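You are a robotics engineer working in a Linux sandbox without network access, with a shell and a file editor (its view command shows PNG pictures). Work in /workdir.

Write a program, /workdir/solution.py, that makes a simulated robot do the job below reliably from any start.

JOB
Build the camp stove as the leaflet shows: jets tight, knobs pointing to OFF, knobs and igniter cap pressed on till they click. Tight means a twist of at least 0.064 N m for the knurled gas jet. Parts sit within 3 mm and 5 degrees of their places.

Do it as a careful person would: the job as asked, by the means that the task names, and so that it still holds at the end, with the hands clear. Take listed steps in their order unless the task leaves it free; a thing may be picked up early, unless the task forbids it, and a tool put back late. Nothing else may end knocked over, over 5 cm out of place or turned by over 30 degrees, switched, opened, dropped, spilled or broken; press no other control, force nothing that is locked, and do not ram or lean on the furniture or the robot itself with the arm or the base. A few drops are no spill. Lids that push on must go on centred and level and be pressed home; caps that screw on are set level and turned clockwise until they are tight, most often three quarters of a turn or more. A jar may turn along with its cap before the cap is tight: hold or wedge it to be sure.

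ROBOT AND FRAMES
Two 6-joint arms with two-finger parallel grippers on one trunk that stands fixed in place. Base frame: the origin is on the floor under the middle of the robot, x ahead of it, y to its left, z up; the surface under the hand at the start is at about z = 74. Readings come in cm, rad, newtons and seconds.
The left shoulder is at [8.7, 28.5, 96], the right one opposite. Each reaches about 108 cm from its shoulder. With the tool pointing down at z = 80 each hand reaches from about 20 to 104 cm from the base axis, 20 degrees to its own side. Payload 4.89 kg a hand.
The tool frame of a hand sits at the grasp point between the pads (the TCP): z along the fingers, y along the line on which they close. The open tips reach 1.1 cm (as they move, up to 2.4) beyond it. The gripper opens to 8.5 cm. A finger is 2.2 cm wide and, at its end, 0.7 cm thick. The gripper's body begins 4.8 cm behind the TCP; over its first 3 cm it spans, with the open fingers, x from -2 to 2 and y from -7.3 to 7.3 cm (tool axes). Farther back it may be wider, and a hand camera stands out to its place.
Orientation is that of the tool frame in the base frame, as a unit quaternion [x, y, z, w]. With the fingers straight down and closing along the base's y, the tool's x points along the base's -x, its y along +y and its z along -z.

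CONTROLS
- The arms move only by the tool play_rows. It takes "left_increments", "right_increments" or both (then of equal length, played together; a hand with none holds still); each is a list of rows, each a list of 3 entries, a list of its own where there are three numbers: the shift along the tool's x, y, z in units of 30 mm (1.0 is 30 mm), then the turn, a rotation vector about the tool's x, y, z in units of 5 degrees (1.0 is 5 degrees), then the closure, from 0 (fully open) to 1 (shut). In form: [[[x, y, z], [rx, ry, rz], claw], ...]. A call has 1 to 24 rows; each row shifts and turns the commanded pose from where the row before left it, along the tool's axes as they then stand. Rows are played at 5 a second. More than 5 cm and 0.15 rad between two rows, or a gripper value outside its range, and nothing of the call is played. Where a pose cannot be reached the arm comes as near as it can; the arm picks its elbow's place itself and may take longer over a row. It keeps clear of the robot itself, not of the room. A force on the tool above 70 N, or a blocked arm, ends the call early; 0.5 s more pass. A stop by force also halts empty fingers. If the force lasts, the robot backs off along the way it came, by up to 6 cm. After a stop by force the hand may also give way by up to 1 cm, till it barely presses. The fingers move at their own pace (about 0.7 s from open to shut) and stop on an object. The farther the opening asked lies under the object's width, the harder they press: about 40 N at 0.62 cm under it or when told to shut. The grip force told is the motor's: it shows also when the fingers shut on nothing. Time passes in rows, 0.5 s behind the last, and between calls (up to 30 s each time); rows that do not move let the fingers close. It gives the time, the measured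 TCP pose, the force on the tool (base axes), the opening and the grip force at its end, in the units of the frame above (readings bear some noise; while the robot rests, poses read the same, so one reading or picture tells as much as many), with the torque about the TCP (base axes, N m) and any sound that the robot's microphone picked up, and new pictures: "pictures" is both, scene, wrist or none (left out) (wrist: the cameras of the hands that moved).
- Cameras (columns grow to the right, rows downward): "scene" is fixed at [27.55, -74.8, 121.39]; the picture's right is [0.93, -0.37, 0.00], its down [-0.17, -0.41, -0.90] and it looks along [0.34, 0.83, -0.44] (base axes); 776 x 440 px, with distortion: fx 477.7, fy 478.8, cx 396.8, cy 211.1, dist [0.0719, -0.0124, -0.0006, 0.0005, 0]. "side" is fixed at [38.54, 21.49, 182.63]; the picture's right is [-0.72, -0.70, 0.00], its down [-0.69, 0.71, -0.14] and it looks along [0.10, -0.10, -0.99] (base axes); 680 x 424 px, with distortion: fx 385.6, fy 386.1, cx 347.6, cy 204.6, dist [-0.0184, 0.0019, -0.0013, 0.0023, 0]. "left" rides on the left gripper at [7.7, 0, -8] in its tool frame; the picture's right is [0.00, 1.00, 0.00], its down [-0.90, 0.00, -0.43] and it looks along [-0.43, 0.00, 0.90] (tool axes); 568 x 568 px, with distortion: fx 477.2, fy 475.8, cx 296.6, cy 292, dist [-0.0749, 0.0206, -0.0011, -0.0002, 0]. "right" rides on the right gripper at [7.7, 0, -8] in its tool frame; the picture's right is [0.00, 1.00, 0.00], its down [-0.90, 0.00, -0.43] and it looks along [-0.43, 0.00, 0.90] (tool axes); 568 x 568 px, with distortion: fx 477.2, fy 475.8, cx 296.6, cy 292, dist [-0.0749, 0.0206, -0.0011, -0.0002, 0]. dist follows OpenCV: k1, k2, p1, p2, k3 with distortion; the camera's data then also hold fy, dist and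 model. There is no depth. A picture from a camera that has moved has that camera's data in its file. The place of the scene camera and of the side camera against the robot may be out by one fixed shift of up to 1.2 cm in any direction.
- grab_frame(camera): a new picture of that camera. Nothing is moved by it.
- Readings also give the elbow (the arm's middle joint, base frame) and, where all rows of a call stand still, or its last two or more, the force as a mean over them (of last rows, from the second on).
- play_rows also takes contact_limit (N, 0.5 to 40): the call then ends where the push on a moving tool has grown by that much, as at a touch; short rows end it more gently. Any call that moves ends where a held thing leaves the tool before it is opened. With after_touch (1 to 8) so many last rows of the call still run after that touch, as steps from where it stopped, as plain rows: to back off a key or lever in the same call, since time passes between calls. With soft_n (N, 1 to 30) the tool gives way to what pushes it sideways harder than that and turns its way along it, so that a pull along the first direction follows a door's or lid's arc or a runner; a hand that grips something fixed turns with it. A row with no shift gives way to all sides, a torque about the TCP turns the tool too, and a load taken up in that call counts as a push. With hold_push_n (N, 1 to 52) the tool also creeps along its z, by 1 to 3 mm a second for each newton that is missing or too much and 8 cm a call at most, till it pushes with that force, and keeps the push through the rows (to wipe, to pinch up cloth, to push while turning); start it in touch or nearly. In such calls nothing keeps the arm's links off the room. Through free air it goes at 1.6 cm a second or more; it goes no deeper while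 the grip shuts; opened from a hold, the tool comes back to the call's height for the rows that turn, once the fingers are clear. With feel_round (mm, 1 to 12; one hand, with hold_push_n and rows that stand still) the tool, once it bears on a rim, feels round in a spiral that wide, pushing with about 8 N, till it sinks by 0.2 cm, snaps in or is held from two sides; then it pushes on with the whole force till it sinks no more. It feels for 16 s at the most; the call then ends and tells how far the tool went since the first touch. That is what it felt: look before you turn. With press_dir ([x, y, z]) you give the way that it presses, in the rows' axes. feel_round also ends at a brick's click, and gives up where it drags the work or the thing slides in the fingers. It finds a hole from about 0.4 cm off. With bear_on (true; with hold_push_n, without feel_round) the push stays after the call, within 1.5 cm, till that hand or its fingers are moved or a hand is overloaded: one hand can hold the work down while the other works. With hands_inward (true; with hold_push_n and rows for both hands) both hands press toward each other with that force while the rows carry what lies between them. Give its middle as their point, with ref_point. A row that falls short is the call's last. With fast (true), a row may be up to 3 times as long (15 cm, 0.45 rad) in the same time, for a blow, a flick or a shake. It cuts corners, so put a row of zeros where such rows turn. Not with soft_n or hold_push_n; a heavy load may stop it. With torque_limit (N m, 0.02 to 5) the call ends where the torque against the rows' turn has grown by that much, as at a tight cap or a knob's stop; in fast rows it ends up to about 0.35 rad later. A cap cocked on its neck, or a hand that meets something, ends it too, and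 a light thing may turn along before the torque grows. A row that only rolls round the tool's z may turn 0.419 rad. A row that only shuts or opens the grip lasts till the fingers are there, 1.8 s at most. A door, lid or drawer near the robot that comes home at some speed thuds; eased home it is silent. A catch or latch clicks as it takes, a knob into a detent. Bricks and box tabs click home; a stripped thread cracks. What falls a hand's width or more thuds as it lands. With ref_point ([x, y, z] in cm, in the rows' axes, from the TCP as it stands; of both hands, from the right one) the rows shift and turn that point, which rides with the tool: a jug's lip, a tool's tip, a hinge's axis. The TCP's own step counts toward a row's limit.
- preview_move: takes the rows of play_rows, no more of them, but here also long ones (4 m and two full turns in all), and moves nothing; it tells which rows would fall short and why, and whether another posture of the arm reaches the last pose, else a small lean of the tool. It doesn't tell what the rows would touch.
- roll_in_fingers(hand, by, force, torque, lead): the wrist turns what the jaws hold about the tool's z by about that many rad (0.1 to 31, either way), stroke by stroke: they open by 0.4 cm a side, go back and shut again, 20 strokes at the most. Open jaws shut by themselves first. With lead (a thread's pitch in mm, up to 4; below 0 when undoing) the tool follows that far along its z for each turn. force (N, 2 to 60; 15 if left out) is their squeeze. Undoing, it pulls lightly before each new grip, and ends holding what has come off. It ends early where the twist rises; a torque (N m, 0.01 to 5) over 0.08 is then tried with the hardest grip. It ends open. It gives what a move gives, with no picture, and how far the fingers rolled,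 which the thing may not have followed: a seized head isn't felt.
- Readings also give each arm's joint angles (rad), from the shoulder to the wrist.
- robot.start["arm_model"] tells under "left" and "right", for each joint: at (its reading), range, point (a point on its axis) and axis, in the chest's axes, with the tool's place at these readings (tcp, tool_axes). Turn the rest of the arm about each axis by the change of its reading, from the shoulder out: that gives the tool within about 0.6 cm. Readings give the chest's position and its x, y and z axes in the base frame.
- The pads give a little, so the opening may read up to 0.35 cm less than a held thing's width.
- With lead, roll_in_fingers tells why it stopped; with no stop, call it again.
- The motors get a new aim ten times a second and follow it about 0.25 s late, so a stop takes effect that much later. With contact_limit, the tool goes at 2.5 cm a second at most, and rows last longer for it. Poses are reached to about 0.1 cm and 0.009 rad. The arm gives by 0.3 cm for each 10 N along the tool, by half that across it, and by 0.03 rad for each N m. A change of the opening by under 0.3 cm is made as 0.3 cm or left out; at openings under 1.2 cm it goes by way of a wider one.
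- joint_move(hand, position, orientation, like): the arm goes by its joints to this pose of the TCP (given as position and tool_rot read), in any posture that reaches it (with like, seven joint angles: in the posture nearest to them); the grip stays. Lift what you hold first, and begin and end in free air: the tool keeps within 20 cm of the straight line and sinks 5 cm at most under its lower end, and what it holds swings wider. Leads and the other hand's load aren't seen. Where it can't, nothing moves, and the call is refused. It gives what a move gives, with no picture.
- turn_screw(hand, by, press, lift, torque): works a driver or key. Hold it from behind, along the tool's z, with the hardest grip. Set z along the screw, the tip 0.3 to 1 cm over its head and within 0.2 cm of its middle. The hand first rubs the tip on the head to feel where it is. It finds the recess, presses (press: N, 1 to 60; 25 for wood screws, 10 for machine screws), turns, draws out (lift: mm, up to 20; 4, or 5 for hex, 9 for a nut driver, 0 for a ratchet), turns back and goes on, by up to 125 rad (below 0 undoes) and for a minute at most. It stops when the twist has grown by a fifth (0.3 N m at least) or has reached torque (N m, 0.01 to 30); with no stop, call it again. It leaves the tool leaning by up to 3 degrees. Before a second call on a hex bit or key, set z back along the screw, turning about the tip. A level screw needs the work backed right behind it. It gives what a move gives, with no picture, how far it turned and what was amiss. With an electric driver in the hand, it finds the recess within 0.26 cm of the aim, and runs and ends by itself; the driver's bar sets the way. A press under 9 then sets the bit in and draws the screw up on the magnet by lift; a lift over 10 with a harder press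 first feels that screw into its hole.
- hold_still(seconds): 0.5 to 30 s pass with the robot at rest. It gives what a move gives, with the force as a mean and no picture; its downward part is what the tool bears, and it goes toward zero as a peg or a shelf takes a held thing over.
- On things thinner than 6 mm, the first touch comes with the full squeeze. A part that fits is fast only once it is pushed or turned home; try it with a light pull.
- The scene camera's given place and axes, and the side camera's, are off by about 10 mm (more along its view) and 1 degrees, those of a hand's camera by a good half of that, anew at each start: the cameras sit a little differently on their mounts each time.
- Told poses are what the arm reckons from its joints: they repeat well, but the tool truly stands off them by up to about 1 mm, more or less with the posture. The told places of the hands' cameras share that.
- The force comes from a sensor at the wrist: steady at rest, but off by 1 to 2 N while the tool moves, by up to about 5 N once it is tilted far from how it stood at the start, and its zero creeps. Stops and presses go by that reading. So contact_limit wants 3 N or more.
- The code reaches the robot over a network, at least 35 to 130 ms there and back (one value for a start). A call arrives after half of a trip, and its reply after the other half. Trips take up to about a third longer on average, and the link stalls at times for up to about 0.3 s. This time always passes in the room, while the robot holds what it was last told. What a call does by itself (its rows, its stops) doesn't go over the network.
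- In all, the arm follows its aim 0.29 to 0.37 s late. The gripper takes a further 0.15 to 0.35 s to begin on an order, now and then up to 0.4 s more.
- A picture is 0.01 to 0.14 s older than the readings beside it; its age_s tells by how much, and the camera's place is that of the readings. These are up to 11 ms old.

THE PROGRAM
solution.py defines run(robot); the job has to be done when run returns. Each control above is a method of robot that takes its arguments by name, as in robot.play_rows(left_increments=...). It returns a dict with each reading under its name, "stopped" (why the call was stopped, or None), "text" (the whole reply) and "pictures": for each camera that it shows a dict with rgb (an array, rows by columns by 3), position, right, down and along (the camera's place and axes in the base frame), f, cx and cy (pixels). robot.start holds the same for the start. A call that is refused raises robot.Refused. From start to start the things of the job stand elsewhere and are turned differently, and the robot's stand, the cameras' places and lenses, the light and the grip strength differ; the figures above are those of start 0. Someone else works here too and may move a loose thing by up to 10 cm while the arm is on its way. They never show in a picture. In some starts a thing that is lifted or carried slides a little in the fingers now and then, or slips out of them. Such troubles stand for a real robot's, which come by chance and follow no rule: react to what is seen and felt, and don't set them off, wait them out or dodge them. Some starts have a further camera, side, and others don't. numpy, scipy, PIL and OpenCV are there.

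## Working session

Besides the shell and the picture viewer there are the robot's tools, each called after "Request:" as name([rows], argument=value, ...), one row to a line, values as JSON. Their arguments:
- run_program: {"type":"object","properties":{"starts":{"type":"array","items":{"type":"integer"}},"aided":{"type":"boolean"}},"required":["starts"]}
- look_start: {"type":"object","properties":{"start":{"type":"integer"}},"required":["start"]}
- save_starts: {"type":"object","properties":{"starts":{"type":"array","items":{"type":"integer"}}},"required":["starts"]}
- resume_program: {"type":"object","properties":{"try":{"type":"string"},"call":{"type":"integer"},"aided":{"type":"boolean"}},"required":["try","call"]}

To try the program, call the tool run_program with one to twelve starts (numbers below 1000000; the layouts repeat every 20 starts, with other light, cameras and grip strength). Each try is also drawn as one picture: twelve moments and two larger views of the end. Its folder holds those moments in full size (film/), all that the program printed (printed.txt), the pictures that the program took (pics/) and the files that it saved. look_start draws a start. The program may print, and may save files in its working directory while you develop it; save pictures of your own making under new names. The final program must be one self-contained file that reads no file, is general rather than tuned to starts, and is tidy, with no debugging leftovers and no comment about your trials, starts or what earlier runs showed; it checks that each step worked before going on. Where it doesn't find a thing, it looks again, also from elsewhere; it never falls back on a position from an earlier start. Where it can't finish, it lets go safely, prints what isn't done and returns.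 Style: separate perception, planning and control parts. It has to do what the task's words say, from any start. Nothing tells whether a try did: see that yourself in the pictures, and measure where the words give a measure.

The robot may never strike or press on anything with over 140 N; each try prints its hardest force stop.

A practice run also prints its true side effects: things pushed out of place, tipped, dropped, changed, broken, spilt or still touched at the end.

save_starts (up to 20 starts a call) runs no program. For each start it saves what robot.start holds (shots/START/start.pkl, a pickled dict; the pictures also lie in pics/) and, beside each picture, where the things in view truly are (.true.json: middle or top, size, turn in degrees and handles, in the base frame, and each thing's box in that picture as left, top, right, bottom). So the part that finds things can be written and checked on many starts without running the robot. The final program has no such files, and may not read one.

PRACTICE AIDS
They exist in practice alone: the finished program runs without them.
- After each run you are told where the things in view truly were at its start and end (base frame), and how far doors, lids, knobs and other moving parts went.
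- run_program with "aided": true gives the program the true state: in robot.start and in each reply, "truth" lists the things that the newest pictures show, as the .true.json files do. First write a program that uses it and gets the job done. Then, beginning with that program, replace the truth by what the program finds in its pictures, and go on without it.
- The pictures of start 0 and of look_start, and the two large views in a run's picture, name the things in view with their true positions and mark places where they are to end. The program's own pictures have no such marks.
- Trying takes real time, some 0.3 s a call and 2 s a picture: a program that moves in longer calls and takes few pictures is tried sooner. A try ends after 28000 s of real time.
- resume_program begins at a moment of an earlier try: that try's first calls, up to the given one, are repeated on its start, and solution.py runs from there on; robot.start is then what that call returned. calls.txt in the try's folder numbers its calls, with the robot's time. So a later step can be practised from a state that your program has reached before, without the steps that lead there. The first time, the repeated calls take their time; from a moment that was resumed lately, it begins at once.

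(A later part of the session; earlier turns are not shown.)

```bash
cd /workdir; ls; ls dev runs runs/009_start0 | head -120
```

```text
dev
pics
runs
shots
solution.py
start0
dev:
__pycache__
base.py
cal0.npy
cal0.py
cam.py
meas.py
show.py

runs:
002_start0
003_start0
004_start0
005_start0
006_start0
007_start0
008_start0
009_start0

runs/009_start0:
calls.txt
film
film.png
lg00.pkl
lg01.pkl
lg02.pkl
lg03.pkl
lg04.pkl
lg05.pkl
lg06.pkl
lg07.pkl
lg08.pkl
lg09.pkl
lg10.pkl
lg11.pkl
lg12.pkl
lg13.pkl
lg14.pkl
pics
printed.txt
sh00.pkl
sh01.pkl
sh02.pkl
sh03.pkl
sh04.pkl
sh05.pkl
sh06.pkl
sh07.pkl
sh08.pkl
sh09.pkl
sh10.pkl
sh11.pkl
sh12.pkl
sh13.pkl
sh14.pkl
solution.py
```

```bash
cd /workdir; cat dev/base.py; cat dev/cam.py; cat dev/meas.py; cat dev/show.py
```

```text
import numpy as np, cv2, pickle, time
from scipy.spatial.transform import Rotation as Rot
np.set_printoptions(precision=3, suppress=True, linewidth=200)
DOWN = np.diag([-1., 1., -1.]); Z=np.array([0,0,1.])
def rz(a): return Rot.from_euler('z', a, degrees=True).as_matrix()
def ry(a): return Rot.from_euler('y', a, degrees=True).as_matrix()
def rx(a): return Rot.from_euler('x', a, degrees=True).as_matrix()
class Arm:
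    def __init__(s, robot, side):
        s.r, s.side = robot, side
        s.take(robot.start); s.sync(); s.claw=0 if s.w>8.4 else min(1,1-(s.w-.7)/8.5) if robot.start[side+'_gripper_force']>5 else 1-s.w/8.5
    def sync(s): s.ap,s.aR=s.p.copy(),s.R.copy()
    def take(s, rep):
        s.rep = rep
        s.p = np.array(rep[s.side + '_position'], float)
        s.R = Rot.from_quat(rep[s.side + '_tool_rot']).as_matrix()
        s.f = np.array(rep[s.side + '_ft_force']); s.m = np.array(rep[s.side + '_moment'])
        s.w = rep[s.side + '_gripper_width']; s.g=rep[s.side+'_gripper_force']
        return rep
    def rows(s, p, R, claw, step=4., ang=.13):
        rv = Rot.from_matrix(s.aR.T @ R).as_rotvec()
        d = np.array(p, float) - s.ap
        n = max(1, int(np.ceil(max(np.linalg.norm(d) / step, np.linalg.norm(rv) / ang))))
        out = []
        for i in range(n):
            Ri = s.aR @ Rot.from_rotvec(rv * i / n).as_matrix()
            out.append([list(Ri.T @ d / n / 3), list(np.degrees(rv / n) / 5), claw])
        return out
    def play(s, rows, **k):
        return s.take(s.r.play_rows(**{s.side + '_increments': rows}, **k))
    def go(s, p, R=None, claw=None, step=4., still=0, **k):
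        R = s.aR if R is None else R
        if claw is not None: s.claw = claw
        rows = s.rows(p, R, s.claw, step)+[[[0,0,0],[0,0,0],s.claw]]*still
        p0=s.ap; s.ap,s.aR=np.array(p,float),R
        for i in range(0, len(rows), 24):
            rep = s.play(rows[i:i + 24], **k)
            if rep['stopped']:
                d=s.ap-p0; d/=np.linalg.norm(d)+1e-9
                if 'on the row' in rep['stopped']: s.ap=p0+d*((s.p-p0)@d)
                else: print('STOP', rep['stopped']); s.sync()
                break
        return rep
    def grip(s,w):
        s.claw=float(np.clip(1-w/8.5,0,1)); return s.play([[[0,0,0],[0,0,0],s.claw]])
    def say(s,t):
        extra=[l for l in s.rep['text'].split('\n') if not l.startswith(('left','right','chest','clock')) and 'as was asked' not in l]+['TOUCH']*bool(s.rep['stopped'])
        print(t,'p',s.p,'err',s.p-s.ap,'rot',np.degrees(Rot.from_matrix(s.R@s.aR.T).as_rotvec()).round(1),'f',s.f,'m',s.m,'w',s.w,s.g,*extra)
    def snap(s, name, **kw):
        rep = s.r.grab_frame(camera=s.side)
        pic = rep['pictures'][s.side]
        pickle.dump(dict(pic=pic, p=s.p, R=s.R, truth=rep.get('truth'),**kw), open(name + '.pkl', 'wb'))
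        return pic
    def view(s, target, dist, R):
        along = R @ np.array([-.43, 0, .9028])
        cam = np.array(target) - along * dist
        s.go(cam - R @ np.array([7.7, 0, -8]), R, still=1)
def tip(w): return 1.1+.95*(np.sqrt(5.715**2-(w/2-.51)**2)-4.32)

O=np.array([56.318,3.975,78.835]); U=rz(-88.6)[:,0]; W=rz(-88.6)[:,1]
def S(u,v,h=0): return O+u*U+v*W+h*Z
def fix(A):
    e=A.p-A.ap; A.ap=A.ap+e*[1,1,0]
def pick(A,xy,d,z0,R=DOWN,name=''):
    A.go([*xy,96],R); A.grip(d+2)
    g=np.array([*xy,74+tip(d)+z0])
    A.go(g+2*Z,still=1); A.go(g,step=.5,contact_limit=8)
    A.grip(d-.8); A.say('shut '+name); off=np.array([*xy,74])-A.p; A.off=A.aR.T@off
    A.go([*xy,96])
def put(A,seat,R,gap,lim=5):
    t=seat-R@A.off
    A.go([t[0],t[1],96],R); A.go(t+(gap+.5)*Z,still=2); A.say('over'); 
    A.go(t-.3*Z,step=.1,contact_limit=lim); A.say('touch'); print('   height',(A.p+A.R@A.off-seat))
    return t
import numpy as np, cv2, pickle
from scipy.spatial.transform import Rotation as Rot
from scipy.optimize import least_squares
from scipy.ndimage import map_coordinates, gaussian_filter1d
class View:
    def __init__(s, pic, mount=None):
        s.pic=pic; s.rgb=pic['rgb']
        s.K=np.array([[pic['f'],0,pic['cx']],[0,pic['fy'],pic['cy']],[0,0,1.]]); s.dist=np.array(pic['dist'],float)
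        s.R0=Rot.from_matrix(np.column_stack([pic['right'],pic['down'],pic['along']])).as_matrix(); s.p0=np.array(pic['position'],float)
        s.set(np.zeros(6) if mount is None else mount)
        s.grey=cv2.GaussianBlur(s.rgb.astype(np.float32).mean(2),(0,0),.7)
    def set(s,m):
        s.R=s.R0@Rot.from_rotvec(m[3:]).as_matrix(); s.p=s.p0+s.R0@m[:3]
    def project(s,P):
        c=(np.asarray(P,float)-s.p)@s.R
        x,y=c[...,0]/c[...,2],c[...,1]/c[...,2]; r=x*x+y*y; k1,k2,p1,p2,k3=s.dist
        g=1+r*(k1+r*(k2+r*k3))
        return np.stack([s.K[0,0]*(x*g+2*p1*x*y+p2*(r+2*x*x))+s.K[0,2], s.K[1,1]*(y*g+p1*(r+2*y*y)+2*p2*x*y)+s.K[1,2]],-1)
    def norm(s,px):
        n=cv2.undistortPointsIter(np.asarray(px,float).reshape(-1,1,2),s.K,s.dist,None,None,(3,20,1e-9)).reshape(-1,2)
        return np.column_stack([n,np.ones(len(n))])
    def rays(s,px): return s.norm(px)@s.R.T
    def onz(s,px,z):
        r=s.rays(px); return s.p+r*((z-s.p[2])/r[:,2])[:,None]
    def rect(s,o,a,b,nu,nv):
        u,v=np.meshgrid(np.arange(nu),np.arange(nv))
        px=s.project(np.array(o)+u[...,None]*np.array(a)+v[...,None]*np.array(b)).astype(np.float32)
        return cv2.remap(s.rgb,px[...,0],px[...,1],cv2.INTER_CUBIC)
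def load(f,m=None):
    d=pickle.load(open(f,'rb')); v=View(d['pic'],m); v.tp=d['p']; v.tR=d['R']; return v
import sys; sys.path.insert(0,'/workdir/dev')
from cam import *
D='/workdir/runs/003_start0/'
x=np.load('/workdir/dev/cal0.npy'); M={'l':x[7:13],'r':x[13:19]}
def L(n,h): return load(D+n+'.pkl',M[h])
U=np.array([np.cos(x[2]),np.sin(x[2]),0]); W=np.array([-U[1],U[0],0]); Z=np.array([0,0,1.])
O=np.array([x[0],x[1],x[3]])-1.2*W
def panel(v,o,a,b,ra,rb,s,gain=1.,g=1.):
    im=v.rect(o+a*ra[0]+b*rb[1],a/s,-b/s,round((ra[1]-ra[0])*s),round((rb[1]-rb[0])*s))
    im=(255*np.clip(im/255*gain,0,1)**.7).astype(np.uint8)[...,::-1].copy()
    for t in np.arange(np.ceil(ra[0]/g)*g,ra[1],g):
        for q in np.arange(np.ceil(rb[0]/g)*g,rb[1],g):
            cv2.circle(im,(int(round((t-ra[0])*s)),int(round((rb[1]-q)*s))),1,(255,255,0),-1)
        cv2.putText(im,'%g'%round(t,2),(int((t-ra[0])*s)-5,12),0,.4,(255,0,255))
    for q in np.arange(np.ceil(rb[0]/g)*g,rb[1],g): cv2.putText(im,'%g'%round(q,2),(0,int((rb[1]-q)*s)+4),0,.4,(255,0,255))
    return im
def grid(ims,cols):
    h=max(i.shape[0] for i in ims); w=max(i.shape[1] for i in ims)
    ims=[cv2.copyMakeBorder(i,0,h-i.shape[0],0,w-i.shape[1],cv2.BORDER_CONSTANT) for i in ims]
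    while len(ims)%cols: ims.append(ims[0]*0)
    cv2.imwrite('/tmp/g.png',np.vstack([np.hstack(ims[i:i+cols]) for i in range(0,len(ims),cols)]))
def ringedges(v,c,r,sign,w):
    a=np.linspace(0,2*np.pi,120,endpoint=False); d=np.stack([np.cos(a),np.sin(a),0*a],1)
    t=np.arange(-w,w,.01)
    px=v.project(c+d[:,None]*(r+t)[None,:,None]); ok=((px>3)&(px<564)).all((1,2))
    g=map_coordinates(v.grey,[px[...,1],px[...,0]],order=1)
    i=(sign*gaussian_filter1d(g,4,axis=1,order=1)).argmax(1); n=np.arange(len(a))
    lo=g[n,np.clip(i-sign*15,0,len(t)-1)]; hi=g[n,np.clip(i+sign*15,0,len(t)-1)]
    ok&=(i>3)&(i<len(t)-4)&(lo>.4*hi)&(lo<.85*hi)
    return px[n,i][ok]
def snapto(v):
    obs=[(O+s*8*U+1.2*W,r,v.rays(e)) for s in(-1,1) for r,sg in((2.402,-1),(3.987,1)) for e in [ringedges(v,O+s*8*U+1.2*W,r,sg,.25)] if len(e)>10]
    def f(y):
        p=v.p+y
        return np.concatenate([np.linalg.norm((p+r*((O[2]-p[2])/r[:,2])[:,None]-c)[:,:2],axis=1)-rad for c,rad,r in obs])
    v.p=v.p+least_squares(f,np.zeros(3),loss='cauchy',f_scale=.02).x; return v
def stack(V,o,ra,rb,s):
    ims=np.array([v.rect(o+U*ra[0]+W*rb[1],U/s,-W/s,round((ra[1]-ra[0])*s),round((rb[1]-rb[0])*s)) for v in V],float)
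    ims[ims.sum(3)==0]=np.nan
    return np.nan_to_num(np.nanmedian(ims,0))
import sys,pickle,cv2,numpy as np
def load(f):
    if f.endswith('.pkl'): return pickle.load(open(f,'rb'))['pic']['rgb'][...,::-1].copy()
    return cv2.imread(f)
if __name__=='__main__':
    a=sys.argv[1:]; sc=float(a[0]); cols=int(a[1]); flip=a[2]=='f'
    ims=[]
    for f in a[3:]:
        crop=None
        if ':' in f: f,c=f.split(':'); crop=list(map(int,c.split(',')))
        im=load(f)
        if crop: im=im[crop[1]:crop[3],crop[0]:crop[2]]
        if flip: im=im[::-1,::-1]
        ims.append(cv2.resize(im,None,fx=sc,fy=sc,interpolation=cv2.INTER_CUBIC))
    h=max(i.shape[0] for i in ims); w=max(i.shape[1] for i in ims)
    ims=[cv2.copyMakeBorder(i,0,h-i.shape[0],0,w-i.shape[1],cv2.BORDER_CONSTANT) for i in ims]
    while len(ims)%cols: ims.append(ims[0]*0)
    cv2.imwrite('/tmp/g.png',np.vstack([np.hstack(ims[i:i+cols]) for i in range(0,len(ims),cols)]))
```

```bash
cd /workdir; tail -n +1 solution.py | tail -80; head -c 3500 runs/009_start0/printed.txt
```

```text
        rows = s.rows(p, R, s.claw, step)+[[[0,0,0],[0,0,0],s.claw]]*still
        p0=s.ap; s.ap,s.aR=np.array(p,float),R
        for i in range(0, len(rows), 24):
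            rep = s.play(rows[i:i + 24], **k)
            if rep['stopped']:
                d=s.ap-p0; d/=np.linalg.norm(d)+1e-9
                if 'on the row' in rep['stopped']: s.ap=p0+d*((s.p-p0)@d)
                else: print('STOP', rep['stopped']); s.sync()
                break
        return rep
    def grip(s,w):
        s.claw=float(np.clip(1-w/8.5,0,1)); return s.play([[[0,0,0],[0,0,0],s.claw]])
    def say(s,t):
        extra=[l for l in s.rep['text'].split('\n') if not l.startswith(('left','right','chest','clock')) and 'as was asked' not in l]+['TOUCH']*bool(s.rep['stopped'])
        print(t,'p',s.p,'err',s.p-s.ap,'rot',np.degrees(Rot.from_matrix(s.R@s.aR.T).as_rotvec()).round(1),'f',s.f,'m',s.m,'w',s.w,s.g,*extra)
    def snap(s, name, **kw):
        rep = s.r.grab_frame(camera=s.side)
        pic = rep['pictures'][s.side]
        pickle.dump(dict(pic=pic, p=s.p, R=s.R, truth=rep.get('truth'),**kw), open(name + '.pkl', 'wb'))
        return pic
    def view(s, target, dist, R):
        along = R @ np.array([-.43, 0, .9028])
        cam = np.array(target) - along * dist
        s.go(cam - R @ np.array([7.7, 0, -8]), R, still=1)
def tip(w): return 1.1+.95*(np.sqrt(5.715**2-(w/2-.51)**2)-4.32)

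O=np.array([56.318,3.975,78.835]); U=rz(-88.6)[:,0]; W=rz(-88.6)[:,1]
def S(u,v,h=0): return O+u*U+v*W+h*Z
def fix(A):
    e=A.p-A.ap; A.ap=A.ap+e*[1,1,0]
def pick(A,xy,d,z0,R=DOWN,name=''):
    A.go([*xy,96],R); A.grip(d+2)
    g=np.array([*xy,74+tip(d)+z0])
    A.go(g+2*Z,still=1); A.go(g,step=.5,contact_limit=8)
    A.grip(d-.8); A.say('shut '+name); off=np.array([*xy,74])-A.p; A.off=A.aR.T@off
    A.go([*xy,96])
def put(A,seat,R,gap,lim=5):
    t=seat-R@A.off
    A.go([t[0],t[1],96],R); A.go(t+(gap+.5)*Z,still=2); A.say('over'); 
    A.go(t-.3*Z,step=.1,contact_limit=lim); A.say('touch'); print('   height',(A.p+A.R@A.off-seat))
    return t
import sys; sys.path.insert(0,'/workdir/dev')
import cam
X=np.load('/workdir/dev/cal0.npy'); M={'left':X[7:13],'right':X[13:19]}
def d(a): return rz(a)[:,0]
def plate(A,xy,yaw,h,t,depth,along=0):
  for k in range(3):
    R=rz(yaw)@DOWN; foot=np.array([*xy,74.5]); g=foot+(h-depth+tip(t))*Z+along*d(yaw)
    A.go([g[0],g[1],96],R); A.grip(2.2); A.go(g+(depth+.8)*Z,still=1); A.go(g,step=.5,contact_limit=6)
    A.grip(0); A.off=A.aR.T@(foot-A.p); A.off[1]=0
    A.go([g[0],g[1],g[2]+8],still=1)
    if A.w>.15: break
def down(A,seat,R,gap,name,err):
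    t=seat-R@A.off+err
    A.go([t[0],t[1],max(A.ap[2],t[2]+8)],R); A.go(t+(gap+1.5)*Z,still=1); A.go(t+(gap+.4)*Z-(A.p-A.ap)*[1,1,0],still=2)
    A.go(A.ap-(gap+.7)*Z,step=.15,contact_limit=4); A.say('touch '+name); print('   height',(A.p+A.R@A.off-seat))
    t0=A.rep['clock']
    A.play([[[0,0,0],[0,0,0],A.claw]]*2,hold_push_n=8,feel_round=3); A.sync(); A.say('feel'); print('   height',(A.p+A.R@A.off-seat),A.rep['clock']-t0)
    A.go(A.ap+.5*Z,still=1); A.say('up')
    return t-err
def trials(A,t,R,name):
    for i,mode in enumerate(['plain','twist','stage','push','twist+stage']*3):
        A.go(t+.4*Z,R,still=1); A.go(t-.3*Z-(A.p-A.ap)*[1,1,0],step=.15,contact_limit=3); m0=A.m[2]
        if 'twist' in mode: A.go(A.ap,rz(1.)@R,still=1)
        if 'push' in mode: A.go(A.ap-.2*Z,still=1)
        A.say(mode); m=A.m[2]-m0
        if 'stage' in mode: A.grip(.8); print('   w',A.w)
        A.grip(2.6); A.take(A.r.hold_still(seconds=1)); A.snap('%s%02d'%(name,i),mode=mode,m=m)
        A.go(A.ap,R); A.grip(0)
def run(robot):
    t0=time.time()
    L, R = Arm(robot, 'left'), Arm(robot, 'right')
    plate(R,(np.array([71.6,-22.7,0])-.28*d(80.5))[:2],-9.5,9.5,.3,2.4)
    if R.w>.15:
        R.go([56,-13,100],DOWN); L.view(R.ap+[-5,0,-8],17,rz(90)@ry(-60)@rz(180)@DOWN) if 0 else None
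        t=down(R,S(17.1,.8),rz(1.4)@DOWN,1.4,'shield',U*.15); trials(R,t,rz(1.4)@DOWN,'sh'); R.grip(2.4); R.go(R.ap+15*Z)
    R.go([50,-40,105],DOWN)
    plate(L,(67.7,33.9),-5.2,6.4,.4,1.6)
    t=down(L,S(-8,1.2),rz(-88.6)@DOWN,1.,'long',U*.15); trials(L,t,rz(-88.6)@DOWN,'lg')
    print(time.time()-t0)
touch shield p [ 57.53 -13.29  89.72] err [-0.025 -0.001 -0.   ] rot [ 0.2  0.  -0. ] f [-1.4 -0.1  0.9] m [ 0.01 -0.19  0.  ] w 0.29 34.6 TOUCH
   height [-0.029 -0.152  1.365]
feel p [ 57.49 -13.02  88.3 ] err [0. 0. 0.] rot [0. 0. 0.] f [ 0.7 -0.5 -0.1] m [0.07 0.06 0.  ] w 0.29 35.2 the right tool went since the first touch: [-0.05, 0.26, -1.41] stopped in row 2 (right hand): it sank and bears again, or is held from two sides; the commanded pose is now the measured one TOUCH
   height [-0.088  0.08  -0.055] 5.399999999999999
up p [ 57.51 -13.04  88.77] err [ 0.02 -0.02 -0.03] rot [ 0.1  0.  -0. ] f [ 0.4  0.1 -0.8] m [-0.03  0.04  0.01] w 0.29 35.0
plain p [ 57.53 -13.12  88.28] err [-0.007  0.     0.   ] rot [ 0.1  0.1 -0. ] f [-0.6 -0.5  0.1] m [ 0.19 -0.06  0.01] w 0.29 34.8 TOUCH
twist p [ 57.54 -13.09  88.3 ] err [-0.005 -0.009 -0.011] rot [ 0.2  0.  -0.3] f [0.2 1.3 1. ] m [ 0.02  0.15 -0.18] w 0.32 35.1
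stage p [ 57.56 -13.08  88.28] err [ 0.022  0.006 -0.001] rot [-0.   0.1  0.1] f [-0.2 -0.8  1.8] m [ 0.09  0.15 -0.02] w 0.29 34.6 TOUCH
   w 0.8
push p [ 57.57 -13.08  88.26] err [0.005 0.027 0.199] rot [0.  0.  0.1] f [-2.5  0.3  5.1] m [-0.15 -0.33 -0.03] w 0.29 35.0
twist+stage p [ 57.53 -13.1   88.3 ] err [-0.021 -0.007  0.001] rot [ 0.3 -0.1 -0.3] f [ 1.   1.1 -0.5] m [ 0.06  0.06 -0.17] w 0.32 34.9
   w 0.8
plain p [ 57.54 -13.11  88.28] err [-0.011 -0.01   0.   ] rot [0.2 0.  0.2] f [-0.1 -0.4  0.1] m [ 0.04 -0.01  0.  ] w 0.29 34.8 TOUCH
twist p [ 57.58 -13.03  88.26] err [ 0.022  0.063 -0.02 ] rot [-0.1 -0.  -0.3] f [0.9 2.  0.4] m [-0.01 -0.04 -0.2 ] w 0.32 35.1
stage p [ 57.56 -13.08  88.25] err [0.002 0.012 0.   ] rot [-0.1 -0.1  0.1] f [-0.2  0.3  0.3] m [-0.04 -0.02 -0.01] w 0.29 35.1 TOUCH
   w 0.8
push p [ 57.55 -13.1   88.23] err [-0.008  0.007  0.2  ] rot [-0.1 -0.1 -0. ] f [-0.5 -0.7  3. ] m [ 0.11 -0.28 -0.01] w 0.29 35.0
twist+stage p [ 57.54 -13.1   88.24] err [-0.025  0.007 -0.001] rot [ 0.3 -0.1 -0.2] f [ 0.4  2.9 -0.1] m [ 0.05 -0.05 -0.24] w 0.32 34.7
   w 0.8
plain p [ 57.55 -13.09  88.24] err [ 0.05  -0.005 -0.006] rot [ 0.1 -0.2 -0.3] f [ 0.7  0.1 -0.3] m [0.03 0.02 0.02] w 0.29 35.3 TOUCH
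twist p [ 57.63 -13.12  88.24] err [ 0.043 -0.013  0.004] rot [ 0.1 -0.2 -0.5] f [0.6 2.1 0.5] m [ 0.27 -0.1  -0.2 ] w 0.32 35.2
stage p [ 57.58 -13.12  88.24] err [ 0.066 -0.028 -0.006] rot [ 0.2 -0.3 -0. ] f [0.5 0.3 0.9] m [ 0.05  0.07 -0.02] w 0.29 35.2 TOUCH
   w 0.8
push p [ 57.56 -13.08  88.22] err [0.01 0.02 0.2 ] rot [-0.1 -0.2 -0. ] f [0.  0.5 3.7] m [-0.06 -0.18 -0.01] w 0.29 34.9
twist+stage p [ 57.6  -13.11  88.07] err [ 0.023 -0.01   0.015] rot [ 0.5 -0.2 -0.3] f [ 0.1  2.1 -0.3] m [ 0.25 -0.01 -0.17] w 0.32 35.4
   w 0.8
touch long p [57.32 11.81 87.05] err [-0.012  0.001 -0.   ] rot [-0.   0.2  0.2] f [-0.5  0.   0.6] m [-0.05 -0.09  0.03] w 0.4 36.5 TOUCH
   height [-0.023 -0.185  0.965]
feel p [57.3  11.92 86.06] err [0. 0. 0.] rot [0. 0. 0.] f [-0.1 -0.9 -0.1] m [ 0.13 -0.01  0.02] w 0.4 36.5 the left tool went since the first touch: [-0.02, 0.13, -1.0] stopped in row 2 (left hand): it sank and bears again, or is held from two sides; the commanded pose is now the measured one TOUCH
   height [-0.054 -0.003 -0.025] 3.5
up p [57.31 11.94 86.51] err [ 0.01  0.02 -0.05] rot [0. 0. 0.] f [ 0.1 -0.1 -1.6] m [0.   0.01 0.01] w 0.4 36.5
plain p [57.34 12.02 86.1 ] err [ 0.022  0.055 -0.005] rot [ 0.   0.  -0.3] f [-1.  -0.5 -0.1] m [ 0.09 -0.05  0.05] w 0.4 37.0 TOUCH
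twist p [57.31 12.03 86.11] err 
```

```bash
cd /workdir; python dev/show.py 0.6 5 n runs/009_start0/sh0[0-9].pkl runs/009_start0/sh1[0-4].pkl && cp /tmp/g.png /tmp/g1.png; python dev/show.py 0.6 5 n runs/009_start0/lg0[0-9].pkl runs/009_start0/lg1[0-4].pkl
```

```text
(no output)
```

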